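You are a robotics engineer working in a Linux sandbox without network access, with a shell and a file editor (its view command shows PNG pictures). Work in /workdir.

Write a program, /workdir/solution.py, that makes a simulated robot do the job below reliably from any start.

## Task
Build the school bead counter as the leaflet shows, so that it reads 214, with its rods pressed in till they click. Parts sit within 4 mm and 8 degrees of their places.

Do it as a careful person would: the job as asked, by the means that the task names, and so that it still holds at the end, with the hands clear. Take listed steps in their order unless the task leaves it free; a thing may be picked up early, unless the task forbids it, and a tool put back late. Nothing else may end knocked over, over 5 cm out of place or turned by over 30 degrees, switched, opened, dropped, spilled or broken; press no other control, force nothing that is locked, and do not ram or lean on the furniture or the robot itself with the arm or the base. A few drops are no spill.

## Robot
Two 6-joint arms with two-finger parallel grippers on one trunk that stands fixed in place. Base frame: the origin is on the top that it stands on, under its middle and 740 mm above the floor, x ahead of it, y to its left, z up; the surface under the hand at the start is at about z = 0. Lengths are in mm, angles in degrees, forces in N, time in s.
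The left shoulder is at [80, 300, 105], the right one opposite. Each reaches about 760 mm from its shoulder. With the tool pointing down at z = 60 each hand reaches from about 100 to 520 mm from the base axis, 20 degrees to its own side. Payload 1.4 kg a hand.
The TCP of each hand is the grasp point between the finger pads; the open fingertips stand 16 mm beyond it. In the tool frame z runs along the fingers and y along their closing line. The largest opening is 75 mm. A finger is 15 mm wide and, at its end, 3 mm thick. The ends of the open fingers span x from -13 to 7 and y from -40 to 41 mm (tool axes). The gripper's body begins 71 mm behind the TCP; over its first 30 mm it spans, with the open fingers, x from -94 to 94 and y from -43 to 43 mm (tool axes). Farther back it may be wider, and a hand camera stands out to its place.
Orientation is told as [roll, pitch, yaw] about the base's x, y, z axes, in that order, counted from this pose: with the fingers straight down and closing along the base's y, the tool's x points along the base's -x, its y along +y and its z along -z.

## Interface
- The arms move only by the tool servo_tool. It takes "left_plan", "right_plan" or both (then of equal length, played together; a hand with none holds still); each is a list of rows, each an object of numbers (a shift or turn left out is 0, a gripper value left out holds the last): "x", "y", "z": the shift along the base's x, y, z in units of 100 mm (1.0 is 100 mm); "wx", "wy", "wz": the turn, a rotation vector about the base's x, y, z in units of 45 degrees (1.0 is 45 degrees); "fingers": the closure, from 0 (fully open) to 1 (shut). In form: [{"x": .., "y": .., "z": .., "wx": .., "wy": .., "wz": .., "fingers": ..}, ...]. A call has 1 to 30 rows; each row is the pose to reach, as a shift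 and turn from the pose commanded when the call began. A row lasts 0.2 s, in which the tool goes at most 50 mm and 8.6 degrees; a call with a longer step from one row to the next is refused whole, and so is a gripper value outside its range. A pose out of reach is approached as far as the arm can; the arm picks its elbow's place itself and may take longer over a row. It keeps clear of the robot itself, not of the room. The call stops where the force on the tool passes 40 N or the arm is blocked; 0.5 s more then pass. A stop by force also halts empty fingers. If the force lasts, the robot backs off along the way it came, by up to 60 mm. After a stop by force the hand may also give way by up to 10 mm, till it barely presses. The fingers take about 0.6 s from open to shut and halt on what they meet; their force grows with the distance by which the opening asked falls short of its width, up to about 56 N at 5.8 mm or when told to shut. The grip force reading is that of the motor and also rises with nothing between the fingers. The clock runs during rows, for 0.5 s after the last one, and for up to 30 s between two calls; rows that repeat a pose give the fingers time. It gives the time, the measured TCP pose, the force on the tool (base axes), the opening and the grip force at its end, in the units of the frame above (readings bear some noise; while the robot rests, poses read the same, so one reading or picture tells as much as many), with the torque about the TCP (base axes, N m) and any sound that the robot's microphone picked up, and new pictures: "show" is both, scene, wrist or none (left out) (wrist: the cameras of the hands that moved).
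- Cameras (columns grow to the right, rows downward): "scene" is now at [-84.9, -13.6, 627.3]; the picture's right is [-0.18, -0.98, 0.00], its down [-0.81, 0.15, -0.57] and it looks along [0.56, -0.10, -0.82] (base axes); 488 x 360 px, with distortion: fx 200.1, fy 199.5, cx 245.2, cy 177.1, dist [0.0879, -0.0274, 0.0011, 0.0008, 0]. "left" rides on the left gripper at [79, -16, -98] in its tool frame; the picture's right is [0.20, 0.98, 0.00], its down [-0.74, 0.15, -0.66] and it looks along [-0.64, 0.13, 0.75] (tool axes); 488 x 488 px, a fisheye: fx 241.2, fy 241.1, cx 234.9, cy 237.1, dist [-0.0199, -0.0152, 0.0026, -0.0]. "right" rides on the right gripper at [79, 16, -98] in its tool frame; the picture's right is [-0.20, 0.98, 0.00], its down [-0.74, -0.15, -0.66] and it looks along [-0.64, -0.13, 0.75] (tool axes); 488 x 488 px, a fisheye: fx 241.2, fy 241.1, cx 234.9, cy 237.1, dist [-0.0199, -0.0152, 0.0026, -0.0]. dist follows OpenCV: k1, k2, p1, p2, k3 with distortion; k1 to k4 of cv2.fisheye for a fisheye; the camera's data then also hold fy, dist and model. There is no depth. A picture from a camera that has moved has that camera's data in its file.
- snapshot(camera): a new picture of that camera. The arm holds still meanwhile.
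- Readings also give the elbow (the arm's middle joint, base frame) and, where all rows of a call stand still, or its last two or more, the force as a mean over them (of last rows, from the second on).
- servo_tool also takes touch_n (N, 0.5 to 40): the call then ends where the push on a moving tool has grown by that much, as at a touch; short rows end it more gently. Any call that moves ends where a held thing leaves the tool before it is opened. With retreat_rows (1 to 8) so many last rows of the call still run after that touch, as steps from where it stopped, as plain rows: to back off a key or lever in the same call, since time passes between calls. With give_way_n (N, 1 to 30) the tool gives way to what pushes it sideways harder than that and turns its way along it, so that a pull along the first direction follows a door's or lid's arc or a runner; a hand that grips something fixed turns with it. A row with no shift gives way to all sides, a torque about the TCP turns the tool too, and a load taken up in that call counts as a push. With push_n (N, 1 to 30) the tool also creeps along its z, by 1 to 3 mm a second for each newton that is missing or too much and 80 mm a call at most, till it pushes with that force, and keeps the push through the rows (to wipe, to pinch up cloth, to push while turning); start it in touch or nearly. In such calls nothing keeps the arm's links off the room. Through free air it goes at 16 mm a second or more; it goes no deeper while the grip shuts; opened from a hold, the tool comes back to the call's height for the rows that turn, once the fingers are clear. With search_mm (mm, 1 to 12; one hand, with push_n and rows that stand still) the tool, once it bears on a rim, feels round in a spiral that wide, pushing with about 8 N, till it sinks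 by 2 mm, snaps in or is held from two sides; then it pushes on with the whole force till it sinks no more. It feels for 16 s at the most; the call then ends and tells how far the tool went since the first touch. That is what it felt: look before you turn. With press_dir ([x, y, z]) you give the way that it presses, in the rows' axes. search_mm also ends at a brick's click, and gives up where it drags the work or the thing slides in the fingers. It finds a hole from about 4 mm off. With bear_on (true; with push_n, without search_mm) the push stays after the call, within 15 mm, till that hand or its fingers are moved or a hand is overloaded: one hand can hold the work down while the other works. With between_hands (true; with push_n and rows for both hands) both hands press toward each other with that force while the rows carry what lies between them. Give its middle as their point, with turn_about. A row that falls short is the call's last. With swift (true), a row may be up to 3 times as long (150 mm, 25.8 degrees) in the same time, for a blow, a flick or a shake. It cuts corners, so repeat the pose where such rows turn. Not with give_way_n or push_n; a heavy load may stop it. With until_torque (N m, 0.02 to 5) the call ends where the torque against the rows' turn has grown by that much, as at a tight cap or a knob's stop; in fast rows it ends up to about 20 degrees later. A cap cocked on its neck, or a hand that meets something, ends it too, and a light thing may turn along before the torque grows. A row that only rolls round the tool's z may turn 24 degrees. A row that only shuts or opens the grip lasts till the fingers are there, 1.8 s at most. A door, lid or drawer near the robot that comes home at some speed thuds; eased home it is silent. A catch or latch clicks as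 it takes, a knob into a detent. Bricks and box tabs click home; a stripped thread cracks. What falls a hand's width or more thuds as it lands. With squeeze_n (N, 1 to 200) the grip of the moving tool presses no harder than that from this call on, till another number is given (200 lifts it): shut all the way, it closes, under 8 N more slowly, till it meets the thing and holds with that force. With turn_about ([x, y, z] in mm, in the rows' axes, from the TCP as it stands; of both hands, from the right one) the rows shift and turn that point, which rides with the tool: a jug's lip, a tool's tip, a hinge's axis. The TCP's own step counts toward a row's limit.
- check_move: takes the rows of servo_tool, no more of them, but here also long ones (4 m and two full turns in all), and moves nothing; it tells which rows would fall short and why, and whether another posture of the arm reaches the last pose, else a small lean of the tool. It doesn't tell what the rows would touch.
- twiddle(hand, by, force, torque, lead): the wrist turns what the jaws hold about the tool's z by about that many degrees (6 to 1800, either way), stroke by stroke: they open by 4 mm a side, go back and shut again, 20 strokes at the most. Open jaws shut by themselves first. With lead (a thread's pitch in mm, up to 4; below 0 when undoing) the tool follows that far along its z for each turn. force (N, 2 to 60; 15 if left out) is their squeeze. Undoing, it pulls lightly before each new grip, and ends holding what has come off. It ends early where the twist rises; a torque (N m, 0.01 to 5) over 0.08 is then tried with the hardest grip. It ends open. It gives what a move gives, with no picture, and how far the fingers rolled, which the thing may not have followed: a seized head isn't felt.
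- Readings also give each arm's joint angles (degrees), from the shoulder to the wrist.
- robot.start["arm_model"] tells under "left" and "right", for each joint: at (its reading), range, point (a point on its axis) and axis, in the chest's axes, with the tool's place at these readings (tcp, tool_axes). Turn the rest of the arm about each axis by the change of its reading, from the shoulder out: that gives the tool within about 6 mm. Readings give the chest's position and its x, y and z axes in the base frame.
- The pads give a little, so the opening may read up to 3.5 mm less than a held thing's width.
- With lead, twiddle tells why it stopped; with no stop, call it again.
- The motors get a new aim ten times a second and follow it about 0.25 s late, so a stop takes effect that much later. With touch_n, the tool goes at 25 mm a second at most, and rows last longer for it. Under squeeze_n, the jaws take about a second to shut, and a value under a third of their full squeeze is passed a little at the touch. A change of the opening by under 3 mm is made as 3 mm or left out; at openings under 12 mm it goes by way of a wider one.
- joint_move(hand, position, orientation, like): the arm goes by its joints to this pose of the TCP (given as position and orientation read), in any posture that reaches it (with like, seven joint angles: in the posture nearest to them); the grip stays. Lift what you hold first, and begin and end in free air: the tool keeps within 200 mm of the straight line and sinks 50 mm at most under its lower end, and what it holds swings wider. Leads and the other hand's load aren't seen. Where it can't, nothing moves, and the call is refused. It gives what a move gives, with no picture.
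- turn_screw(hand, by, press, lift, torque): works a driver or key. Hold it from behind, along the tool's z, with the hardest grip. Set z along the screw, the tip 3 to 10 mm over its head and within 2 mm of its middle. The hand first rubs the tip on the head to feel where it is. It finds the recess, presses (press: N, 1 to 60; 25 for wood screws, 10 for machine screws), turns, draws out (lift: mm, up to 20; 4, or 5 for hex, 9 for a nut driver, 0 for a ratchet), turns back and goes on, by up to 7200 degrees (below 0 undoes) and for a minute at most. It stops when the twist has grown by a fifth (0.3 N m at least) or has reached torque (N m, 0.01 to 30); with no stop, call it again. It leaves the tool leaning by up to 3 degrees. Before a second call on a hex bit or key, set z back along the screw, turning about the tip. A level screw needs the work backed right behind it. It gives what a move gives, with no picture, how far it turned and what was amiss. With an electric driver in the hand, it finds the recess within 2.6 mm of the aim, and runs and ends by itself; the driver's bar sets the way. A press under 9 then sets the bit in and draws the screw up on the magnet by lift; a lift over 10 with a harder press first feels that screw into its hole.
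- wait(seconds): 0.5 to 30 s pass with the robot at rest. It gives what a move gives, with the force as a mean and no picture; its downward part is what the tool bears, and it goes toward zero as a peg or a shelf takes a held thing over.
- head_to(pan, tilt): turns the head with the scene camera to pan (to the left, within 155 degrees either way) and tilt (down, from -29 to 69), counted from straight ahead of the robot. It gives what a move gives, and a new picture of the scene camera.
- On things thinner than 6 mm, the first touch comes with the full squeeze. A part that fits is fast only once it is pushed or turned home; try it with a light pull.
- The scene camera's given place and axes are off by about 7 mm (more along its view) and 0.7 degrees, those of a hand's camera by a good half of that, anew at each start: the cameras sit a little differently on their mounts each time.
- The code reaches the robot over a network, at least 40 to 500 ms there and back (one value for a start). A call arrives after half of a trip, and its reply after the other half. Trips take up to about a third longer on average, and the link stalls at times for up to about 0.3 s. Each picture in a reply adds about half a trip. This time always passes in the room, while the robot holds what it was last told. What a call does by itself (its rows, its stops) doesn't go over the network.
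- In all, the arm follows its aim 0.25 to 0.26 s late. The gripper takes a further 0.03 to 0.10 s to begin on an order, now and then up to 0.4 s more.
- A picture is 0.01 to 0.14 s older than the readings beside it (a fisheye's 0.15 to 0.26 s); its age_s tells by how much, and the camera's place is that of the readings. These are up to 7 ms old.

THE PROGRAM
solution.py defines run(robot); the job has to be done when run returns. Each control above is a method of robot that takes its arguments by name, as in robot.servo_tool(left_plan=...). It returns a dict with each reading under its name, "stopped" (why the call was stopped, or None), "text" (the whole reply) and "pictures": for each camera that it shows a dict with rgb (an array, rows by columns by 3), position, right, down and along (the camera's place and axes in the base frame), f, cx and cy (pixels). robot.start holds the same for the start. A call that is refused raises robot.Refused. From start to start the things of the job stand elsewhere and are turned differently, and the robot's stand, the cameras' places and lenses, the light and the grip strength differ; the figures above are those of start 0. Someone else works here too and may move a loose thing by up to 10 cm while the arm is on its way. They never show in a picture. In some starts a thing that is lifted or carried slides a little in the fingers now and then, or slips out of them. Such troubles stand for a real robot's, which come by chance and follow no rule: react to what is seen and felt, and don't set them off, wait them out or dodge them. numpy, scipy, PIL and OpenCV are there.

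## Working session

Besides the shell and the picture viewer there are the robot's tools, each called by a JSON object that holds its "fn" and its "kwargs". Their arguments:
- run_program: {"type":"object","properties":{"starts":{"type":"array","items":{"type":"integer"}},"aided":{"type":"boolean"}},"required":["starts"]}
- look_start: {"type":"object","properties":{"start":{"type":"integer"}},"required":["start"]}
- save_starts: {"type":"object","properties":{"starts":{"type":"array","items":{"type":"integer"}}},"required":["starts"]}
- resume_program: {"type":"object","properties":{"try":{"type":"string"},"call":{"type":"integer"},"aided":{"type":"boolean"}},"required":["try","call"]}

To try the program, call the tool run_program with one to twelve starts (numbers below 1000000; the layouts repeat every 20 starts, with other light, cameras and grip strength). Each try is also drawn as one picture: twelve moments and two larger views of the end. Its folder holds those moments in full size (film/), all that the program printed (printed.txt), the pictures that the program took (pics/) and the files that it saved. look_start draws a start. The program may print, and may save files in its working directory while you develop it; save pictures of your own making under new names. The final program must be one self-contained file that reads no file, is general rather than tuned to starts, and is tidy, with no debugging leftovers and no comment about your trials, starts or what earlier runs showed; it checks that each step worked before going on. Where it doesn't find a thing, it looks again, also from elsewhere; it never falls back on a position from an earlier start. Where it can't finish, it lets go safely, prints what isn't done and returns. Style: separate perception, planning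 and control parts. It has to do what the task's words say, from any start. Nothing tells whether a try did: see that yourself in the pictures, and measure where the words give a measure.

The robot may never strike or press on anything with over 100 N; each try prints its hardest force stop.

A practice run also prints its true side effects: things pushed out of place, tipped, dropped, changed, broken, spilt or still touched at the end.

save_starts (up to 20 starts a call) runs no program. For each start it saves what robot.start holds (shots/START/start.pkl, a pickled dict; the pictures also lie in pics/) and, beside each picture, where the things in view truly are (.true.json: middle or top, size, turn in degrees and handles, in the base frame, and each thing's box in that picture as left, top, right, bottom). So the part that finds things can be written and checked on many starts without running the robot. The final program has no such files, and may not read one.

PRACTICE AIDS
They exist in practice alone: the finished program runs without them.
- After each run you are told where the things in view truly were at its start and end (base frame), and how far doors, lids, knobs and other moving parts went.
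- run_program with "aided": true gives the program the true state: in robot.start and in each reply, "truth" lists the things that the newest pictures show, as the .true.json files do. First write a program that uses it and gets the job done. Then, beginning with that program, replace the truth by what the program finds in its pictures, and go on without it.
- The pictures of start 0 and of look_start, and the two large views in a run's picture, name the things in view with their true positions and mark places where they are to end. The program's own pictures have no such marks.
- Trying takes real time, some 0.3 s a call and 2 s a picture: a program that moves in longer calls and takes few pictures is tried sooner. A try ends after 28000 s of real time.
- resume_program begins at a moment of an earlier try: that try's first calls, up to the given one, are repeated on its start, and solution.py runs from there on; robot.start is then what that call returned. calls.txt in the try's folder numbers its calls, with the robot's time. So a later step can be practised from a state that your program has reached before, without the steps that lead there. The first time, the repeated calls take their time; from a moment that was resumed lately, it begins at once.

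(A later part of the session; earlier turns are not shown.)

```bash
cd /workdir; cat src/30*.py
```

```text
# ======================================================================================
# Perception
# ======================================================================================

def ramp(values, low, high):
    return np.clip((values - low) / (high - low), 0, 1).astype(np.float32)


def picture_pose(picture):
    left, _, right = np.linalg.svd(np.array([picture["right"], picture["down"], picture["along"]], float).T)
    return frame(picture["position"], left @ right)


class Camera(Body):
    """A camera with the error of its mount, and the colour that the table's wood has in it."""

    def __init__(self, *args):
        super().__init__(*args)
        self.wood = np.array([122.0, 105.0, 79.0])

    def learn_wood(self, rgb):
        pixels = cv2.resize(rgb, None, fx=0.25, fy=0.25, interpolation=cv2.INTER_AREA).reshape(-1, 3) + 1.0
        warm, yellow = np.log(pixels[:, 0] / pixels[:, 1]), np.log(pixels[:, 1] / pixels[:, 2])
        wooden = (warm > 0.05) & (warm < 0.45) & (yellow > 0.15) & (yellow < 0.6) & (pixels[:, 1] > 40)
        if wooden.mean() > 0.08:
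            ratios = np.exp([np.median(warm[wooden]), 0.0, -np.median(yellow[wooden])])
            self.wood = np.median(pixels[wooden, 1]) * ratios


class View:
    """One picture: its lens, its colours relative to the wood, and where the gripper hides it."""

    def __init__(self, picture, camera, fingers=None):
        self.camera, self.fingers = camera, fingers
        self.focal = np.array([picture["f"], picture.get("fy", picture["f"])], float)
        self.centre = np.array([picture["cx"], picture["cy"]], float)
        self.distortion = np.array(picture.get("dist", np.zeros(5)), float)
        self.fisheye = picture.get("model") == "fisheye"
        rgb = np.ascontiguousarray(picture["rgb"])
        camera.learn_wood(rgb)
        self.image = cv2.GaussianBlur((rgb / camera.wood).astype(np.float32), (0, 0), 0.6)
        self.maps = self._colour_maps()
        self.lens = np.ones(rgb.shape[:2], np.float32)
        if self.fisheye:
            rows, columns = np.indices(rgb.shape[:2])
            self.lens = (np.hypot(columns - self.centre[0], rows - self.centre[1]) < 245).astype(np.float32)
        self.open = self.lens * (1 - self._gripper_mask())

    def _colour_maps(self):
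        red, green, blue = np.moveaxis(np.log(cv2.GaussianBlur(self.image, (0, 0), 0.5) + 0.04), 2, 0)
        a, b, light = red - green, green - blue, self.image.mean(2)
        lit = ramp(self.image.max(2), 0.15, 0.3)
        return {
            "red": ramp(a, 0.15, 0.4) * ramp(b - 0.3 * a, 0.1, -0.05) * lit,
            "yellow": ramp(b, 0.2, 0.45) * ramp(np.abs(a), 0.35, 0.2) * lit,
            "green": ramp(a, -0.25, -0.5) * ramp(b, -0.27, -0.12) * lit,
            "blue": ramp(a + b, -0.65, -1.0) * ramp(b, -0.38, -0.55) * lit,
            "white": ramp(np.hypot(a + 0.19, b + 0.3), 0.24, 0.14) * ramp(light, 0.6, 0.9),
            "wood": ramp(np.hypot(a, 0.7 * b), 0.22, 0.14) * lit,
            "cloth": ramp(np.hypot(a + 0.19, b + 0.3), 0.25, 0.35) * ramp(a, -0.15, -0.25) * lit,
            "dark": ramp(light, 1.1, 0.2),
            "light": light,
        }

    def _gripper_mask(self):
        mask = np.zeros(self.lens.shape, np.uint8)
        if self.fingers is not None:
            for cloud in self.fingers.hulls():
                dense = np.vstack([(cloud[:, None] * share + cloud * (1 - share)).reshape(-1, 3) for share in (0.25, 0.5)])
                pixels = self.project(apply(self.fingers.pose(), dense))
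                cv2.fillConvexPoly(mask, cv2.convexHull(np.round(pixels).astype(np.int32)), 1)
        return cv2.dilate(mask, cv2.getStructuringElement(cv2.MORPH_ELLIPSE, (5, 5)))

    def eye(self):
        return self.camera.position()

    def project(self, points):
        x, y, z = np.moveaxis(apply(inverse(self.camera.pose()), points), -1, 0)
        k = self.distortion
        if self.fisheye:
            radius = np.hypot(x, y) + 1e-9
            angle = np.minimum(np.arctan2(radius, z), 1.5)
            scale = angle * np.polyval([k[3], k[2], k[1], k[0], 1], angle ** 2) / radius
            return np.stack([x * scale, y * scale], -1) * self.focal + self.centre
        x, y = x / np.maximum(z, 1), y / np.maximum(z, 1)
        square = x * x + y * y
        scale = np.polyval([k[4], k[1], k[0], 1], np.minimum(square, 3.0))
        return np.stack([x * scale + 2 * k[2] * x * y + k[3] * (square + 2 * x * x),
                         y * scale + k[2] * (square + 2 * y * y) + 2 * k[3] * x * y], -1) * self.focal + self.centre

    def slopes(self, points):
        """How the pixels of points (n x 3) change with the points: n x 2 x 3."""
        pixels = self.project(points[:, None] + np.vstack([np.zeros(3), 0.1 * np.eye(3)]))
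        return np.swapaxes(pixels[:, 1:] - pixels[:, :1], 1, 2) / 0.1

    @staticmethod
    def sample(image, pixels, mode=cv2.INTER_LINEAR):
        pixels = np.atleast_2d(pixels).astype(np.float32)
        grid = pixels.reshape(len(pixels), -1, 2)
        return cv2.remap(image, grid[..., 0], grid[..., 1], mode).reshape(pixels.shape[:-1] + image.shape[2:])

    def shows(self, points, solids, margin=1.5):
        """Which points are in the picture and hidden neither by the gripper nor by one of the solids."""
        shown, eye = self.sample(self.open, self.project(points)) > 0.99, self.eye()
        for solid in solids:
            shown &= ~solid.hides(eye, points, margin)
        return shown


class Plan:
    """A view redrawn from above, as if everything lay at one height."""

    def __init__(self, view, low, high, z, step):
        self.view, self.step = view, step
        xs, ys = (np.arange(a, b, step) for a, b in zip(low[:2], high[:2]))
        self.points = np.stack(np.broadcast_arrays(xs[:, None], ys[None, :], float(z)), -1)
        self._pixels = view.project(self.points)
        self.open = view.sample(view.open, self._pixels)

    def of(self, name):
        return self.view.sample(self.view.maps[name], self._pixels)

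    def image(self):
        return self.view.sample(self.view.image, self._pixels)

    def ring_mean(self, values, inner, outer):
        """The mean of the visible values between two radii round each point; unseen ones count a little, as 0."""
        reach = np.arange(-np.ceil(outer / self.step), np.ceil(outer / self.step) + 1) * self.step
        radii = np.hypot(reach[:, None], reach)
        kernel = ((radii >= inner) & (radii <= outer)).astype(np.float32)
        seen = cv2.filter2D(0.25 + 0.75 * self.open, -1, kernel, borderType=cv2.BORDER_REPLICATE)
        return cv2.filter2D(values * self.open, -1, kernel, borderType=cv2.BORDER_REPLICATE) / seen

    def peaks(self, score, least, apart):
        """The points at which the score peaks, best first."""
        score, found = score.copy(), []
        while score.max() > least and len(found) < 30:
            point = self.points[np.unravel_index(score.argmax(), score.shape)]
            found.append(point)
            score[np.linalg.norm(self.points - point, axis=-1) < apart] = -1
        return found


WORK_LOW, WORK_HIGH = np.array([40.0, -600.0]), np.array([450.0, 450.0])
LEAST_SAMPLES = 14


def find_beads(view, colour, low=WORK_LOW, high=WORK_HIGH, hidden=()):
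    """The places of the beads of one colour that lie on the table or in a tray."""
    plan = Plan(view, low, high, 9.0, 1.5)
    member = plan.of(colour)
    for solid in hidden:
        member = member * ~solid.hides(view.eye(), plan.points, 2.0)
    score = plan.ring_mean(member, 7.5, 15.5) - 1.2 * plan.ring_mean(member, 21, 27)
    return plan.peaks(score - 0.25 * plan.ring_mean(member, 0, 3), 0.3, 29)


def find_holes(view, around):
    """The places of dark holes in wood near a point at the height of the base's top."""
    plan = Plan(view, around - 130, around + 130, 2 * Base.half[2] - 1.4, 1.0)
    light = plan.of("light")
    score = 1 - plan.ring_mean(light, 0, 4) / (plan.ring_mean(light, 8, 12) + 1e-3)
    return plan.peaks(score * (plan.ring_mean(plan.of("wood"), 9, 16) > 0.8) * plan.open, 0.3, 20)


def find_rectangles(view, half, z, colour, low=WORK_LOW, high=WORK_HIGH, step=2.5):
    """Rectangles at height z with sharp sides and this colour, as (score, position, heading), best first."""
    middle = np.append((low[:2] + high[:2]) / 2, z)
    radius = np.linalg.norm(high[:2] - low[:2]) / 2 + np.hypot(*half[:2])
    plan = Plan(view, middle - radius, middle + radius, z, step)
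    member = plan.of(colour)
    if colour == "wood":
        light = cv2.GaussianBlur(plan.of("light"), (0, 0), 1.0)
        member = member * ramp(light / (cv2.GaussianBlur(light, (0, 0), 70 / step) + 1e-3), 0.95, 1.3)
    layers = np.dstack([np.log(plan.image() + 0.1), member])
    seen = cv2.erode(plan.open, np.ones((3, 3)))
    size, pivot = len(seen), (radius / step, radius / step)
    long, wide = (int(round(h / step)) for h in half[:2])
    found = []
    for heading in np.arange(0, 180, 3.0):
        warp = cv2.getRotationMatrix2D(pivot, heading, 1.0)
        warp = cv2.invertAffineTransform(warp)
        turned, visible = cv2.warpAffine(layers, warp, (size, size)), cv2.warpAffine(seen, warp, (size, size))
        sides = []
        for axis, offset, box in ((0, long, (2 * wide - 1, 1)), (1, wide, (1, 2 * long - 1))):
            change = (np.roll(turned[..., :3], 1, axis) - np.roll(turned[..., :3], -1, axis)) * visible[..., None]
            sharp = cv2.blur(np.minimum(np.abs(cv2.blur(change, tuple(min(n, 5) for n in box))).max(2), 0.25), box) / 0.25
            sides += [np.roll(sharp, sign * offset, axis) for sign in (1, -1)]
        inner, outer = (2 * wide - 1, 2 * long - 1), (2 * wide + 9, 2 * long + 9)
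        inside, around = (cv2.boxFilter(turned[..., 3] * visible, -1, box, normalize=False) for box in (inner, outer))
        contrast = inside / np.prod(inner) - (around - inside) / (np.prod(outer) - np.prod(inner))
        score = 0.5 * contrast + 0.35 * np.mean(sides, 0) + 0.15 * np.min(sides, 0)
        for _ in range(3):
            row, column = np.unravel_index(score.argmax(), score.shape)
            position = middle + rotation(EZ * heading) @ [row * step - radius, column * step - radius, 0]
            if np.all(position[:2] > low[:2]) and np.all(position[:2] < high[:2]):
                found.append((score[row, column], position, heading))
            score[max(0, row - long):row + long, max(0, column - wide):column + wide] = -1
    distinct = []
    for candidate in sorted(found, key=lambda c: -c[0]):
        if all(np.linalg.norm(candidate[1] - other[1]) > half[1] for other in distinct):
            distinct.append(candidate)
    return distinct


def pixel_jacobian(view, body, points):
    """How the pixels of points that ride with a body change with the belief: n x 2 x size."""
    slopes = view.slopes(points)
    return np.concatenate([slopes, np.cross(points[:, None], slopes)], 2) @ (body.twists() - view.camera.twists())


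def match_marks(view, marks, spots):
    """Brings a roughly known camera into line with known points.

    marks are (kind, body, point in the body's frame) and spots are (kind, pixel); the largest set of
    pairs that fits the belief is used. Returns the number of pairs.
    """
    belief = view.camera.belief

    def predict():
        points = [apply(body.pose(), point)[None] for _, body, point in marks]
        jacobian = np.concatenate([pixel_jacobian(view, mark[1], point) for mark, point in zip(marks, points)])
        return view.project(np.vstack(points)), jacobian

    pixels, jacobian = predict()
    flat = jacobian.reshape(-1, len(belief.mean))
    spread = flat @ belief.cov @ flat.T + 2.0 ** 2 * np.eye(len(flat))
    pairs = [(i, j) for i, mark in enumerate(marks) for j, spot in enumerate(spots) if mark[0] == spot[0]]

    def surprise(chosen):
        rows = np.ravel([(2 * i, 2 * i + 1) for i, _ in chosen])
        miss = np.ravel([spots[j][1] - pixels[i] for i, j in chosen])
        return miss @ np.linalg.solve(spread[np.ix_(rows, rows)], miss)

    pairs = [pair for pair in pairs if surprise([pair]) < 25]
    best, best_score = [], 0.0
    for seed in itertools.combinations(pairs, 2):
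        chosen = list(seed)
        if seed[0][0] == seed[1][0] or seed[0][1] == seed[1][1] or surprise(chosen) > 30:
            continue
        while True:
            free = [(surprise(chosen + [(i, j)]), (i, j)) for i, j in pairs if all(i != a and j != b for a, b in chosen)]
            if not free or min(free)[0] > surprise(chosen) + 12:
                break
            chosen.append(min(free)[1])
        if 15 * len(chosen) - surprise(chosen) > best_score:
            best, best_score = chosen, 15 * len(chosen) - surprise(chosen)
    if len(best) >= 3:
        prior, rows = belief.save(), [i for i, _ in best]
        for _ in range(4):
            pixels, jacobian = predict()
            miss = (np.array([spots[j][1] for _, j in best]) - pixels[rows]).ravel()
            belief.correct(prior, jacobian[rows].reshape(len(miss), -1), miss, 1 / (2.5 ** 2 + miss ** 2))
    return len(best)


class Outline:
    """The visible outline of a part in a view, with the picture's edges across each of its samples."""
    STEP = 0.5

    def __init__(self, view, part, solids, alike=()):
        """solids may hide the part; against those in alike, which have its colour, it has no edge."""
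        self.view, self.part = view, part
        pose, eye = part.pose(), view.eye()
        samples = part.outline(apply(inverse(pose), eye))
        if part is not view.fingers:
            points = apply(pose, samples[:, 0])
            shown = view.shows(points, solids)
            for solid in alike:
                shown &= ~solid.hides(eye, eye + 3 * (points - eye), 1.0)
            samples = samples[shown]
        self.local, self.outward = samples[:, 0], samples[:, 2]
        if len(self.local):
            slopes = view.slopes(self.points())
            along = unit(np.einsum("nij,nj->ni", slopes, samples[:, 1] @ pose[:3, :3].T))
            outward = np.einsum("nij,nj->ni", slopes, self.outward @ pose[:3, :3].T)
            self.along, self.normals = along, unit(outward - along * np.sum(outward * along, 1, keepdims=True))
            self.scale = np.sum(outward * self.normals, 1)
            self.start = view.project(self.points())
            self.open = view.lens if part is view.fingers else view.open

    def points(self):
        return apply(self.part.pose(), self.local + self.part.belief.mean[self.part.swell] * self.outward)

    def offsets(self):
        """How far each sample has moved outward since the outline was taken."""
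        return np.sum((self.view.project(self.points()) - self.start) * self.normals, 1)

    def jacobian(self):
        jacobian = np.einsum("ni,nij->nj", self.normals, pixel_jacobian(self.view, self.part, self.points()))
        jacobian[:, self.part.swell[0]] = self.scale
        return jacobian

    def support(self, on_edge):
        """The share of samples that lie on edges; a whole side of a box without any counts against it."""
        shares = [np.mean(on_edge)]
        if not self.part.is_round:
            sides = [self.outward @ out > 0.6 for out in (EX, -EX, EY, -EY)]
            shares += [0.3 + 1.5 * np.mean(on_edge[side]) for side in sides if side.sum() >= 8]
        return min(shares)

    def scan(self, reach):
        """Offsets along the normals, and at each how strong an edge is there and how well it suits the part."""
        offsets = np.arange(-reach - 2.5, reach + 2.6, self.STEP)
        pixels = self.start[:, None] + offsets[:, None] * self.normals[:, None]
        colours = np.mean([self.view.sample(self.view.image, pixels + side * self.along[:, None], cv2.INTER_CUBIC)
                           for side in (-1.3, 0.0, 1.3)], 0)
        strength = np.linalg.norm(colours[:, 6:-4] - colours[:, 4:-6], axis=2)
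        merit = np.sqrt(ramp(strength / (colours[:, 5:-5].mean(2) + 0.3), 0.012, 0.16))
        if self.part.colour:
            member = self.view.sample(self.view.maps[self.part.colour], pixels)
            merit *= ramp(member[:, :-10] - member[:, 10:], 0.05, 0.35)
        merit *= self.view.sample(self.open, pixels[:, 5:-5]) > 0.99
        return offsets[5:-5], strength, merit

    def edges(self, reach):
        """The sub-pixel offset and the merit of every edge along each normal (merit 0 where there is none)."""
        offsets, strength, merit = self.scan(reach)
        before, here, after = strength[:, :-2], strength[:, 1:-1], strength[:, 2:]
        fraction = 0.5 * (before - after) / np.minimum(before - 2 * here + after, -1e-9)
        strongest = ndimage.maximum_filter1d(strength, 9, axis=1)[:, 1:-1]
        peak = (here >= before) & (here > after) & (here > 0.6 * strongest)
        return offsets[1:-1] + self.STEP * np.clip(fraction, -0.5, 0.5), merit[:, 1:-1] * peak

    def match(self, places, merit, width):
        """For each sample the way to its likeliest edge, the weight of that way, and whether it lies on the edge."""
        miss, rows = places - self.offsets()[:, None], np.arange(len(places))
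        best = np.argmax(merit * np.exp(-0.5 * (miss / (1.5 * width)) ** 2), 1)
        miss, merit = miss[rows, best], merit[rows, best]
        weight = merit / (1 + (miss / width) ** 2) ** 2 / self.part.edge_sigma ** 2
        return miss, weight, (np.abs(miss) < np.maximum(1.0, 0.6 * self.scale)) & (merit > 0.25)


def likeliest_offsets(outlines, modes):
    """Searches the uncertain ways of outlines (modes: samples x ways, in pixels a sigma) for the best lie on edges."""
    reach, step = float(np.clip(np.ceil(3 * np.linalg.norm(modes, axis=1).max()), 3, 45)), Outline.STEP
    merit = np.vstack([outline.edges(reach)[1] for outline in outlines])
    generator, rows = np.random.default_rng(0), np.arange(len(modes))
    tries = generator.normal(size=(1500, modes.shape[1])) * 1.2
    tries[0] = 0
    for width in (max(1.0, reach / 12), max(0.9, reach / 24), 0.8, 0.7):
        soft = np.minimum(ndimage.gaussian_filter1d(merit, width / step, axis=1) * (width / step * 2.5), 1)
        index = np.clip(np.round((tries @ modes.T + reach) / step).astype(int) - 1, 0, merit.shape[1] - 1)
        elite = tries[np.argsort(0.6 * np.sum(tries ** 2, 1) - soft[rows, index].sum(1))[:25]]
        jitter = np.minimum(0.6, width / np.sqrt(np.mean(modes ** 2, 0)))
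        tries = np.vstack([elite, np.repeat(elite, 30, 0) + generator.normal(size=(750, modes.shape[1])) * jitter])
    return modes @ elite[0]


def fit_parts(view, parts, screens=lambda part: ((), ())):
    """Fits the outlines of a part and of what it carries to a view, and updates the belief.

    screens gives the solids that may hide a part, and those against which it has no edge. Returns
    the support of each part that shows enough of itself; that of the first one stands for all
    together, and the belief changes only where it is high enough.
    """
    def trace():
        return [outline for outline in (Outline(view, part, *screens(part)) for part in parts) if len(outline.local) > 3]

    lead, belief, outlines = parts[0], parts[0].belief, trace()
    if sum(len(outline.local) for outline in outlines) < LEAST_SAMPLES:
        return {}
    before = belief.save()
    for outline in outlines:
        belief.fade(outline.part.swell, 0.7, outline.part.SWELL_SIGMA)
    prior, jacobian = belief.save(), np.vstack([outline.jacobian() for outline in outlines])
    values, vectors = np.linalg.eigh(jacobian @ belief.cov @ jacobian.T)
    if values[-1] > len(values) * 0.5 ** 2:
        modes = (vectors * np.sqrt(np.maximum(values, 1e-9)))[:, -5 - min(len(outlines), 4):]
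        belief.correct(prior, jacobian, likeliest_offsets(outlines, modes), np.full(len(modes), 0.5))
    for width in (2.0, 1.2, 0.8):
        outlines = trace()
        if not outlines:
            belief.restore(before)
            return {}
        edges = [outline.edges(5.0) for outline in outlines]
        for _ in range(3):
            matches = [outline.match(*found, width) for outline, found in zip(outlines, edges)]
            miss, weight, on_edge = zip(*matches)
            belief.correct(prior, np.vstack([outline.jacobian() for outline in outlines]), np.hstack(miss), np.hstack(weight))
    supports = {outline.part: outline.support(hits) for outline, hits in zip(outlines, on_edge) if len(hits) >= LEAST_SAMPLES - 3}
    supports[lead] = min(supports.get(lead, 1.0), np.mean(np.hstack(on_edge)) + 0.05 * (len(outlines) > 1))
    if supports[lead] < lead.least_support:
        belief.restore(before)
    return supports


def pin(view, part, points):
    """Ties a roughly placed part to the pixels at which these points of it now show."""
    points = apply(part.pose(), points)
    jacobian = pixel_jacobian(view, part, points).reshape(2 * len(points), -1)
    blur = np.maximum(1.0, 2.0 * np.linalg.norm(view.slopes(points), axis=2).ravel())
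    part.belief.correct(part.belief.save(), jacobian, np.zeros(len(jacobian)), 1 / blur ** 2)


def read_labels(view, base, solids):
    """Evidence that the base's x runs from the red label to the green one (above 0) or the other way.

    The labels are on one long side, with the red one on the left of whoever faces them.
    """
    side = np.sign(apply(inverse(base.pose()), view.eye())[1])
    patch = np.array([[x, side * base.half[1], z] for x in np.linspace(-17, 17, 11) for z in (-6.0, -2.0, 2.0, 6.0)])
    redness = []
    for x in (-base.PITCH, base.PITCH):
        points = apply(base.pose(), patch + x * EX)
        across = view.slopes(points[:1])[0] @ base.pose()[:3, ::2]
        height = 2 * base.half[2] * abs(np.linalg.det(across)) / np.linalg.norm(across[:, 0])
        points = points[view.shows(points, solids)]
        if len(points) < len(patch) / 2 or height < 6:
            return 0.0
        colours = np.log(view.sample(view.image, view.project(points)) + 0.03)
        redness.append(np.median(colours[:, 0] - colours[:, 1]))
    contrast = redness[0] - redness[1]
    if abs(contrast) > 0.5 and np.sign(contrast) == -side:
        return -3.0 * side
    return side * (2.0 if height > 9 else 1.0) if abs(contrast) < 0.15 else 0.0


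def find_heaps(view):
    """Cylinders that cover the heaps of cloth on the table."""
    plan = Plan(view, WORK_LOW - [0, 200], WORK_HIGH + [50, 150], 30.0, 5.0)
    cloth = (plan.of("cloth") > 0.5).astype(np.uint8)
    cloth = cv2.morphologyEx(cloth, cv2.MORPH_OPEN, cv2.getStructuringElement(cv2.MORPH_ELLIPSE, (13, 13)))
    depth = cv2.distanceTransform(cloth, cv2.DIST_L2, 3) * plan.step
    heaps = []
    for point in plan.peaks(depth, 24, 40):
        radius = depth[np.all(plan.points == point, -1)][0]
        heaps.append(Solid(frame(point * [1, 1, 0]), [0.7 * radius, 0.7 * radius, min(125.0, 2.5 * radius)], True))
    return heaps
```

```bash
cd /workdir; cat src/35*.py
```

```text
class Scene:
    """Keeps track of the parts: fits them anew in each view, and searches for those that aren't in their place."""
    DRIFT = np.array([0.3, 0.3, 0.0, 0.0, 0.0, 0.15])
    NUDGE = np.array([6.0, 6.0, 0.0, 0.0, 0.0, 3.0])
    ANYWHERE = np.array([40.0, 40.0, 0.0, 0.0, 0.0, 8.0])
    SWAY = np.array([0.0, 0.0, 0.0, 0.08, 0.08, 0.0])
    SLIDE = np.array([4.0, 0.3, 6.0, 0.3, 7.0, 0.0])
    SIGHT = 480.0
    GIVE = 0.8

    def __init__(self, belief):
        self.belief = belief
        self.base, self.rail, self.holder = Base(belief), Rail(belief), Holder(belief)
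        self.bead_tray, self.rod_tray = Tray(belief, "bead tray", 215, 130), Tray(belief, "rod tray", 210, 155)
        self.rods = [Rod(belief) for _ in range(3)]
        self.beads = [Bead(belief, colour) for colour, count in COLUMNS for _ in range(count)]
        self.parts = [self.base, self.bead_tray, self.rod_tray, self.holder, self.rail] + self.rods + self.beads
        self.heaps = []

    # ---- What is known

    def obstacles(self, *left_out):
        """The solids of all that stands on the table."""
        standing = [part for part in self.parts if part.known and not isinstance(part.parent, Arm)]
        return self.heaps + [solid for part in standing if part not in left_out for solid in part.solids()]

    def screens(self, part):
        """The solids that may hide a part, and those against which its edges don't show."""
        others = [other for other in self.parts if other is not part and other.known and not other.root().lost]
        alike = [other for other in others if isinstance(other, Bead) and other.colour == part.colour]
        return tuple([solid for other in group for solid in other.solids()] for group in (others, alike))

    def floor(self, point):
        """The height at which a small thing rests at this point."""
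        for part, height in ((self.base, 2 * Base.half[2]), (self.bead_tray, Tray.FLOOR), (self.rod_tray, Tray.FLOOR)):
            if part.known and part.covers(point):
                return height
        return 0.0

    def loose_beads(self, colour):
        return [bead for bead in self.beads if bead.colour == colour and bead.parent is not self.base]

    # ---- What the hands have done and felt

    def grasped(self, arm, part):
        """The arm has shut its fingers on the part, which lines the part up with the pads."""
        local = inverse(arm.pose()) @ part.pose()
        point = np.clip(inverse(local)[:3, 3], -part.spine, part.spine)
        up = unit(local[:3, 2] * [1, 0, 1])
        across = EY if part.is_round else EY * np.sign(local[1, 1])
        axes = np.column_stack([np.cross(across, up), across, up])
        self.base.detach(part)
        part.place(frame(apply(local, point) * [1, 0, 1] - axes @ point, axes), part.HELD_SIGMA, arm, point)
        arm.load = part

    def _felt(self, part, seat, axes, expected):
        """The held part lies at this distance from its seat along each of the axes."""
        miss = expected - axes @ (part.underside() + part.half[2] * EZ - seat.pose()[:3, 3])
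        jacobian = axes @ motions(part.twists() - seat.body.twists(), part.underside())
        self.belief.correct(self.belief.save(), jacobian, miss, np.full(len(axes), 0.7 ** -2))

    def _swayed(self, seat):
        """The rods have some play in their holes: those that were touched may lean anew."""
        for rod in seat.rods():
            rod.place(rod.origin, rod.SEATED_SIGMA, self.base, rod.pivot)

    def missed(self, part, seat):
        """The held part bears on the rim of its seat."""
        self._felt(part, seat, EZ[None], -self.GIVE)
        self._swayed(seat)

    def entered(self, part, seat):
        self._felt(part, seat, np.array([EX, EY]), 0.0)

    def seated(self, arm, seat):
        """The arm has let go of its part at the part's place in the counter."""
        part, arm.load = arm.load, None
        self._swayed(seat)
        self.base.attach(part, seat.hole)
        self.base.loosen(self.NUDGE / 4)
        part.lost = False

    def set_down(self, part, point, lost=False):
        """The part is neither held nor in the counter, but rests at about this point."""
        if isinstance(part.parent, Arm):
            part.parent.load = None
        self.base.detach(part)
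        part.place(flat_frame([*point[:2], self.floor(point) + part.half[2]], part.heading()), self.NUDGE / 3)
        part.lost = lost

    # ---- Pictures of the head's camera

    def overview(self, view):
        """Takes rough places for the lost parts from a view of the whole table."""
        self._search_beads(view, WORK_LOW, WORK_HIGH)
        for part in (self.base, self.bead_tray, self.rod_tray, self.rail):
            if part.lost and part.parent is None:
                self._search(view, part, WORK_LOW, WORK_HIGH)

    def first_overview(self, view):
        """Finds the base, the beads with their tray, and the heaps of cloth."""
        self.heaps = find_heaps(view)
        self._search(view, self.base, WORK_LOW, WORK_HIGH)
        spots = [point for colour, count in COLUMNS for point in find_beads(view, colour)[:count]]
        if spots:
            self._search(view, self.bead_tray, *self._region(np.median(spots, 0)))
        self._search_beads(view, WORK_LOW, WORK_HIGH)

    # ---- Pictures of the hands' cameras

    def calibrate(self, view):
        """Lines up a hand's camera with the holes and beads; returns whether enough of them matched."""
        marks = [(bead.colour, bead, np.zeros(3)) for bead in self.beads if not bead.lost]
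        spots = [(colour, view.project(point)) for colour, _ in COLUMNS for point in find_beads(view, colour)]
        if not self.base.lost:
            marks += [("hole", self.base, self.base.mouth(hole) - 1.4 * EZ) for hole in range(3)]
            spots += [("hole", view.project(point)) for point in find_holes(view, self.base.position())]
        return len(marks) > 2 and match_marks(view, marks, spots) > 2

    def anchor(self, arm):
        """Ties the frame of all poses to an arm: pictures can't tell a shift or turn of everything together."""
        self.belief.freeze(np.r_[arm.shift[:2], arm.offset[0]])

    def observe(self, view, wanted=(), around=None):
        """Fits the parts in sight and searches for lost ones, around a point or their last place.

        Returns the parts that the view confirms.
        """
        confirmed, load, roots = [], view.camera.parent.load, [part.root() for part in wanted]
        if load and self._track_held(view, load):
            confirmed.append(load)
        for rod in filter(None, self.base.rods):
            rod.loosen(self.SWAY)
        for part in self.parts:
            if part.parent is not None:
                continue
            in_sight = part.known and (part in roots or np.linalg.norm(part.position() - view.eye()) < self.SIGHT)
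            found = self._track(view, part) if in_sight else None
            if found is not None:
                part.lost = not found
            sought = part in roots or (found == [] and part in (self.base, self.rod_tray, self.bead_tray))
            if part.lost and sought:
                found = self._search(view, part, *self._region(part.position() if around is None else around))
            confirmed += found or []
            if found and part is self.rod_tray and not self.holder.known:
                self._find_holder(view)
        confirmed += self._search_beads(view, *self._region(view.eye(), self.SIGHT))
        if self.base in confirmed and not any(self.base.stacks):
            self.base.sense = np.clip(self.base.sense + read_labels(view, self.base, self.screens(self.base)[0]), -9, 9)
        return confirmed

    def _supports(self, view, part):
        carried = [other for other in self.parts if other.known and other is not part and other.root() is part]
        return fit_parts(view, [part] + carried, self.screens)

    def _fit(self, view, part):
        """Fits a part with what it carries; returns those whose outlines lie on edges, or None where too little shows."""
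        supports = self._supports(view, part)
        if not supports:
            return None
        found = [other for other, support in supports.items() if support >= other.least_support]
        return found if part in found else []

    def _track(self, view, part):
        """Fits a part as lying where it lay, or else as having been nudged."""
        arm, position = view.camera.parent, part.position()
        if isinstance(part, (Bead, Rail)) and abs(self.floor(position) + part.half[2] - position[2]) > 1:
            self.set_down(part, position, part.lost)
        for sigma, slack in ((self.DRIFT, 0.0), (self.NUDGE, 3.0)):
            saved = self.belief.save()
            part.loosen(sigma)
            self.belief.loosen(arm.slack, slack * arm.SLACK_SIGMA)
            found = self._fit(view, part)
            if found:
                return found
            self.belief.restore(saved)
            if found is None:
                break
        return found

    def _track_held(self, view, part):
        """Fits a held part as it last sat, or else as having slid and turned between the pads."""
        part.loosen(0.3 * part.HELD_SIGMA)
        saved = self.belief.save()
        steady = self._supports(view, part).get(part, 0.0)
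        if steady < 0.85:
            fitted = self.belief.save()
            self.belief.restore(saved)
            part.loosen(self.SLIDE)
            if self._supports(view, part).get(part, 0.0) > max(steady + 0.1, 0.6):
                return True
            self.belief.restore(fitted)
        return steady >= part.least_support

    # ---- Searching

    @staticmethod
    def _region(middle, reach=140.0):
        return np.clip(middle[:2] - reach, WORK_LOW, WORK_HIGH - 50), np.clip(middle[:2] + reach, WORK_LOW + 50, WORK_HIGH)

    def _adopt(self, view, part, point, heading):
        """Tries a place for a part whose middle shows at point; a hand's camera has to confirm it."""
        saved, earlier = self.belief.save(), (part.origin, part.parent, part.pivot)
        height = part.half[2] + (self.floor(point) if isinstance(part, (Bead, Rail)) else 0.0)
        sighted = height if part.is_round else height + part.half[2]
        point = view.eye() + (point - view.eye()) * (sighted - view.eye()[2]) / (point[2] - view.eye()[2])
        part.place(flat_frame([*point[:2], height], heading), self.ANYWHERE)
        pin(view, part, [np.zeros(3)] if part.is_round else [part.half * [sign, 0, 1] for sign in (1, -1)])
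        part.lost = False
        found = [part] if view.fingers is None else self._fit(view, part)
        if found:
            part.known = True
            return found
        self.belief.restore(saved)
        part.origin, part.parent, part.pivot = earlier
        part.lost = True
        return []

    def _search(self, view, part, low, high):
        """Searches a region for the base, a tray or the rail."""
        if part.is_round:
            return []
        others = [other for other in (self.base, self.bead_tray, self.rod_tray) if other is not part and not other.lost]
        top = 2 * part.half[2] + (Tray.FLOOR if part is self.rail else 0.0)
        for score, point, heading in find_rectangles(view, part.half, top, part.colour or "wood", low, high, 3.0)[:3]:
            if part.known and abs(wrap(heading - part.heading())) > 90:
                heading += 180
            taken = part is not self.rail and any(other.covers(point, 30) for other in others)
            found = self._adopt(view, part, point, heading) if score > 0.25 and not taken else []
            if found:
                return found
        return []

    def _search_beads(self, view, low, high):
        """Gives each lost bead a place of its colour that no other bead has; returns those beads."""
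        found = []
        for colour, _ in COLUMNS:
            lost = [bead for bead in self.loose_beads(colour) if bead.lost and bead.parent is None]
            taken = [solid for part in self.beads + [self.base] if not part.lost for solid in part.solids()]
            for point in find_beads(view, colour, low, high, taken) if lost else []:
                bead = min(lost, key=lambda bead: np.linalg.norm(bead.position() - point), default=None)
                if bead and self._adopt(view, bead, point, 0.0):
                    lost.remove(bead)
                    found.append(bead)
        return found

    def _find_holder(self, view):
        """Finds on which side of their tray the rods stand."""
        def fit(side):
            self.holder.place(frame([0, side * Holder.OFF_MIDDLE, Tray.FLOOR + Holder.half[2] - self.rod_tray.half[2]]),
                              [1.0, 1.0, 0.3, 0.0, 0.0, 0.5], self.rod_tray)
            for hole, rod in enumerate(self.rods):
                rod.place(frame(self.holder.mouth(hole) + (Rod.half[2] - Holder.HOLE_DEPTH) * EZ),
                          [0.4, 0.4, 0.3, 0.8, 0.8, 0.0], self.holder, -Rod.half * EZ)
            return fit_parts(view, [self.holder] + self.rods, self.screens).get(self.holder, 0.0)

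        saved, supports = self.belief.save(), {}
        for side in (1, -1):
            supports[side] = fit(side)
            self.belief.restore(saved)
        side = max(supports, key=supports.get)
        if supports[side] > max(0.6, supports[-side] + 0.15):
            fit(side)
            for part in [self.holder] + self.rods:
                part.known, part.lost = True, False
```

```bash
cd /workdir; cat src/40*.py
```

```text
# ======================================================================================
# Planning
# ======================================================================================

CRUISE = 205.0
LEAST_MARGIN = 2.5


def spheres_along(start, end, radius, spacing):
    """Rows of x, y, z and radius."""
    count = int(np.ceil(np.linalg.norm(np.subtract(end, start)) / spacing)) + 1
    return np.c_[np.linspace(start, end, count), np.full(count, float(radius))]


def moved_spheres(pose, spheres):
    return np.c_[apply(pose, spheres[:, :3]), spheres[:, 3]]


@functools.lru_cache(maxsize=None)
def gripper_spheres(side, opening):
    """Spheres that cover the fingers, their rack, the motors and the camera, in the tool's frame."""
    spheres = []
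    for z, radius in ((14.3, 1.7), (9, 2.2), (3, 2.8), (-4, 3.4), (-13, 4.5), (-25, 7), (-40, 10), (-55, 12.5)):
        back = -7 - 0.92 * (16 - z)
        for y in (opening / 2 + radius, -opening / 2 - radius):
            spheres.append(spheres_along([5 - radius, y, z], [back + radius, y, z], radius, 2 * radius + 2))
    spheres += [spheres_along([-81, y, -69], [-8, y, -69], 13, 20) for y in (-30, -10, 10, 30)]
    spheres.append(spheres_along([-44, 0, -115], [-44, 0, -170], 40, 30))
    spheres.append(spheres_along([10, 0, -120], [70, 0, -120], 15, 15))
    spheres.append([[-95, 0, -172, 44], [86, 18 if side == "right" else -18, -112, 30]])
    return np.vstack(spheres)


def link_spheres(arm, pose):
    """Spheres that cover the upper arm, the forearm and the wrist."""
    points = arm.kinematics.chain(arm.kinematics.joints(pose))[1]
    return np.vstack([spheres_along(points[i], points[i + 1], 45, 50)[1:] for i in (1, 2, 3)])


def clearance(spheres, solids, enough=30.0):
    """The least gap between spheres and solids, but no more than enough."""
    centres, radii = spheres[:, :3], spheres[:, 3]
    low, high = (centres - radii[:, None]).min(0), (centres + radii[:, None]).max(0)
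    for solid in solids:
        middle = solid.pose[:3, 3]
        if np.linalg.norm(np.clip(middle, low, high) - middle) < np.linalg.norm(solid.half) + enough:
            enough = min(enough, (solid.distance(centres) - radii).min())
    return enough


def hold_at(lean, point, tool_point):
    """The pose in the tool's frame of a level part that has its point at tool_point."""
    axes = attitude(0, lean).T
    return frame(tool_point - axes @ point, axes)


def low_hold(lean, point, floor_gap):
    """The hold with the fingertips over this point of a part's underside, floor_gap above it."""
    x = np.clip(lean / 10 - 1, -4, 2)
    sink = max((corner - x) * np.sin(np.radians(lean)) for corner in (-7, 5))
    return hold_at(lean, point + (floor_gap + sink) * EZ, np.array([x, 0.0, 16.0]))


def ways_to_hold(part):
    """The holds that suit a part, each with its merit, and the openings with which to come at it."""
    if isinstance(part, Rod):
        return [(hold_at(lean, (75 - depth) * EZ, -2 * EX), -0.5 * abs(lean - 12) - 0.2 * (depth - 30))
                for lean in (9, 13, 17, 21, 25) for depth in (30, 42)], (34,)
    if isinstance(part, Bead):
        return [(low_hold(lean, -6.5 * EZ, 2.5), -0.2 * abs(lean - 22))
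                for lean in (-25, -10, 5, 15, 20, 25, 30, 35, 40)], (50, 44)
    return [(low_hold(lean, np.array([x, 0.0, -9.0]), 5.0), -0.08 * abs(lean - 18) - 0.07 * abs(x))
            for lean in (-35, -28, -20, -12, 0, 12, 20, 28, 35) for x in (0, -25, 25, -50, 50)], (50, 40, 34)


def symmetries(part):
    """The turns that leave a part as it is."""
    return [flat_frame(np.zeros(3), spin) for spin in range(0, 360, 15 if part.is_round else 180)]


class Seat:
    """Where a part is to go: at a point of a body (or of the room) it just touches, and then sinks by depth."""

    def __init__(self, body, point, depth, tilts=(0,)):
        self.body, self.point, self.depth, self.tilts = body, np.asarray(point, float), depth, tilts

    def pose(self, gap=0.0):
        return (np.eye(4) if self.body is None else self.body.pose()) @ frame(self.point + gap * EZ)

    def gap(self, part):
        return apply(inverse(self.pose()), part.position())[2]


class Grip:
    """A way to pick a part up; it follows the part as more is learnt about its place."""

    def __init__(self, arm, part, tool, opening):
        self.arm, self.part, self.tool, self.opening = arm, part, tool, opening

    def pose(self, gap=0.0):
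        return shifted(self.part.pose() @ self.tool, gap * EZ)


class Stance:
    """A way to bring a held part to a seat; it follows both the seat and the part's place in the fingers."""

    def __init__(self, part, seat, turn):
        self.part, self.seat, self.turn = part, seat, turn

    def pose(self, gap=0.0):
        return self.seat.pose(gap) @ self.turn @ inverse(self.part.local_pose())


class Planner:
    """Chooses grips, stances, lookouts and routes. With whim above 0 it varies its choices."""
    POLE = Solid(frame([5.0, 0.0, 0.0]), [50.0, 50.0, 700.0], True)
    LEAST_GAP = -1.0

    def __init__(self, scene, arms):
        self.scene, self.arms = scene, arms
        self.fixtures = [self.POLE] + [Solid(frame(arm.foot), [55.0, 55.0, 150.0], True) for arm in arms]
        self.generator = np.random.default_rng(1)
        self.whim = 0.0

    # ---- Grips and stances

    def _rate(self, arm, part, pose, rise, opening, solids):
        """How good a pose is for gripping or releasing a part at the foot of a way up; -inf where it won't do."""
        margin = min(arm.margin(pose), arm.margin(shifted(pose, rise * EZ)))
        if margin < LEAST_MARGIN:
            return -np.inf
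        spheres = moved_spheres(pose, gripper_spheres(arm.side, opening))
        closing = [moved_spheres(pose, gripper_spheres(arm.side, width)) for width in np.arange(2 * part.half[1], opening, 6)]
        swept = np.vstack([spheres + [0, 0, height, 0] for height in (0, 4, 10, 20, 35, 55, 80, 110)] + closing)
        gap = clearance(swept[swept[:, 2] < CRUISE], solids, 10.0)
        room = clearance(np.vstack([spheres, link_spheres(arm, pose)[2:]]), self.fixtures)
        if gap < self.LEAST_GAP or room < 8:
            return -np.inf
        twist = np.abs(arm.kinematics.joints(pose)[4:]).sum()
        return (min(margin, 9) + gap + 3 * min(gap - 3, 0) + room / 4 - twist / 18
                + self.whim * self.generator.normal())

    def _best_turn(self, arm, part, hold, seat, opening):
        """The score and the turn of the best way to bring a part, so held, to a seat."""
        solids, deepest = self.scene.obstacles(part), seat.pose(-seat.depth)
        options = []
        for spin, tilt in itertools.product(symmetries(part), seat.tilts):
            underside = -part.half[2] * EZ
            turn = frame(underside, rotation(EX * tilt)) @ frame(-underside) @ spin
            options.append((self._rate(arm, part, deepest @ turn @ inverse(hold), seat.depth + 7, opening, solids) - abs(tilt), turn))
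        return max(options, key=lambda option: option[0])

    def grip(self, part, seat, arms, at=None):
        """The best grip on a part (as it lies, or at another pose) that can also bring it to the seat, or None."""
        holds, openings = ways_to_hold(part)
        at, solids = part.pose() if at is None else at, self.scene.obstacles(part)
        rise = 38.0 if isinstance(part, Rod) else 20.0
        best, best_score = None, -np.inf
        for arm, (hold, merit) in itertools.product(arms, holds):
            merit += self._best_turn(arm, part, hold, seat, openings[-1])[0] + (3.0 if arm is arms[0] else 0.0)
            for turn, opening in itertools.product(symmetries(part), openings) if merit > -np.inf else []:
                tool = turn @ inverse(hold)
                score = merit + self._rate(arm, part, at @ tool, rise, opening, solids) + 0.6 * (opening - openings[0])
                if score > best_score:
                    best, best_score = Grip(arm, part, tool, opening), score
        return best

    def stance(self, arm, seat):
        """The best way to bring what an arm holds to the seat, or None."""
        score, turn = self._best_turn(arm, arm.load, arm.load.local_pose(), seat, ways_to_hold(arm.load)[1][-1])
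        return Stance(arm.load, seat, turn) if score > -np.inf else None

    def free_depth(self, arm, stance, most):
        """How far, up to most, a stance can be followed down with the fingers open."""
        spheres = gripper_spheres(arm.side, ways_to_hold(stance.part)[1][-1])
        depth, solids = stance.seat.depth, self.scene.obstacles()
        while depth + 5 <= most and clearance(moved_spheres(stance.pose(-depth - 5), spheres), solids) > 6:
            depth += 5
        return depth

    def free_spots(self, part, near):
        """Seats on the bare table with room for a part, the nearest to a point first."""
        solids, trays = self.scene.obstacles(part) + self.fixtures, (self.scene.bead_tray, self.scene.rod_tray)
        radius = np.hypot(*part.half[:2])
        spots = [np.array([x, y, part.half[2]]) for x in range(120, 361, 20) for y in range(-300, 301, 20)]
        spots = [spot for spot in spots if not any(tray.known and tray.covers(spot) for tray in trays)
                 and clearance(np.array([[*spot, radius]]), solids) > 12]
        return [Seat(None, spot, 0.0) for spot in sorted(spots, key=lambda spot: np.linalg.norm(spot - near))]

    def handover(self, part, seat):
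        """A grip and a spot on the table by which one hand can pass a part to the other, or None."""
        for taker, giver in itertools.permutations(self.arms):
            for spot in self.free_spots(part, (taker.foot + giver.foot) / 2 + 260 * EX)[:30:3]:
                grip = self.grip(part, seat, [taker], spot.pose()) and self.grip(part, spot, [giver])
                if grip:
                    return grip, spot
        return None

    # ---- Places to look from and to rest

    def lookout(self, arm, target, heading=None):
        """The cost and the pose of the best view of a target from cruising height, if possible along heading."""
        azimuth, options = bearing(target - arm.foot), [(np.inf, None)]
        for turn, lean, back in itertools.product(range(-60, 61, 15), (20, 27, 34), (-40, 0, 50, 100, 160, 220)):
            position = target - back * direction(azimuth + turn)
            pose = frame([*position[:2], CRUISE + 10], attitude(azimuth + turn, lean))
            spheres = moved_spheres(pose, gripper_spheres(arm.side, WIDEST))
            if arm.margin(pose) > 5 and clearance(spheres, self.fixtures) > 25:
                astray = abs(turn) / 25 if heading is None else abs(wrap(azimuth + turn - heading)) / 8
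                options.append((abs(back - 50) / 30 + lean / 10 + astray + self.whim * self.generator.normal(), pose))
        return min(options, key=lambda option: option[0])

    @staticmethod
    def home(arm):
        azimuth = 40 * np.sign(arm.foot[1])
        return frame(arm.foot + 280 * direction(azimuth) + 230 * EZ, attitude(azimuth, 25))

    @staticmethod
    def search_points(near):
        """Points that cover the table, the nearest first."""
        points = [np.array([x, y, 0.0]) for x in (170, 330) for y in range(-520, 400, 170)]
        return sorted(points, key=lambda point: np.linalg.norm(point - near))

    # ---- Routes

    @staticmethod
    def column(arm, pose):
        """Poses from this one straight up to cruising height, leaning outward as far as the wrist needs."""
        axis = np.cross(direction(bearing(pose[:3, 3] - arm.foot)), EZ)
        poses, climb = [pose], CRUISE - pose[2, 3]
        for height in np.linspace(0, climb, int(np.ceil(climb / 18)) + 1)[1:] if climb > 0 else []:
            options = [frame(pose[:3, 3] + height * EZ, rotation(axis * lean) @ poses[-1][:3, :3]) for lean in range(8)]
            margins = [min(arm.margin(option), LEAST_MARGIN) for option in options]
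            if max(margins) < min(1.0, arm.margin(pose)):
                break
            poses.append(options[int(np.argmax(margins))])
        return poses

    def _spheres(self, arm, pose):
        """Spheres round the gripper, its load and the links, with the tool at this pose."""
        spheres = [moved_spheres(pose, gripper_spheres(arm.side, round(arm.opening))), link_spheres(arm, pose)[2:]]
        if arm.load:
            along = spheres_along(-arm.load.spine, arm.load.spine, arm.load.half[1], 2 * arm.load.half[1])
            spheres.append(moved_spheres(pose @ arm.load.local_pose(), along))
        return np.vstack(spheres)

    def _vias(self, arm, start, goal):
        """Poses high over the table by way of which a route may go."""
        azimuths = sorted(bearing(pose[:3, 3] - arm.foot) for pose in (start, goal))
        farthest, vias = max(start[0, 3], goal[0, 3], 330.0) + 25, []
        for _ in range(150):
            azimuth, radius, z, lean = self.generator.uniform([azimuths[0] - 20, 150, CRUISE, 18],
                                                              [azimuths[1] + 20, 440, CRUISE + 45, 34])
            pose = frame(arm.foot + radius * direction(azimuth) + z * EZ, attitude(azimuth, lean))
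            if pose[0, 3] < farthest and arm.margin(pose) > 5:
                vias.append(pose)
        return vias[:30]

    def cruise(self, arm, start, goal):
        """Legs of poses, each straight in the joints, that lead from one high pose to another."""
        solids = self.scene.obstacles() + self.fixtures
        others = np.vstack([self._spheres(other, other.pose()) for other in self.arms if other is not arm])
        nodes = [start, goal] + self._vias(arm, start, goal)
        joints = [arm.kinematics.joints(pose) for pose in nodes]

        def room(poses):
            spheres = np.vstack([self._spheres(arm, pose) for pose in poses])
            large = spheres[spheres[:, 3] > 12]
            apart = np.linalg.norm(large[:, None, :3] - others[:, :3], axis=2) - large[:, 3:] - others[:, 3]
            return min(clearance(spheres, solids), apart.min() - 15, min(pose[2, 3] for pose in poses) - CRUISE + 32)

        def leg(a, b):
            steps = int(np.ceil(np.abs(joints[b] - joints[a]).max() / 4)) + 1
            return [arm.kinematics.chain(between_joints)[0] for between_joints in np.linspace(joints[a], joints[b], steps + 1)]

        def length(path):
            return sum(np.linalg.norm(joints[b] - joints[a]) + 15 for a, b in zip(path, path[1:]))

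        leg_room = functools.lru_cache(maxsize=None)(lambda a, b: room(leg(a, b)))
        paths = [(0, *vias, 1) for count in range(3) for vias in itertools.permutations(range(2, len(nodes)), count)]
        paths.sort(key=length)
        most = min(room([start]), room([goal]))
        for wanted in (min(22.0, most - 3), min(12.0, most - 8), min(4.0, most - 12)):
            for path in paths:
                if all(leg_room(a, b) > wanted for a, b in zip(path, path[1:])):
                    return [leg(a, b)[1:] for a, b in zip(path, path[1:])]
        return None
```

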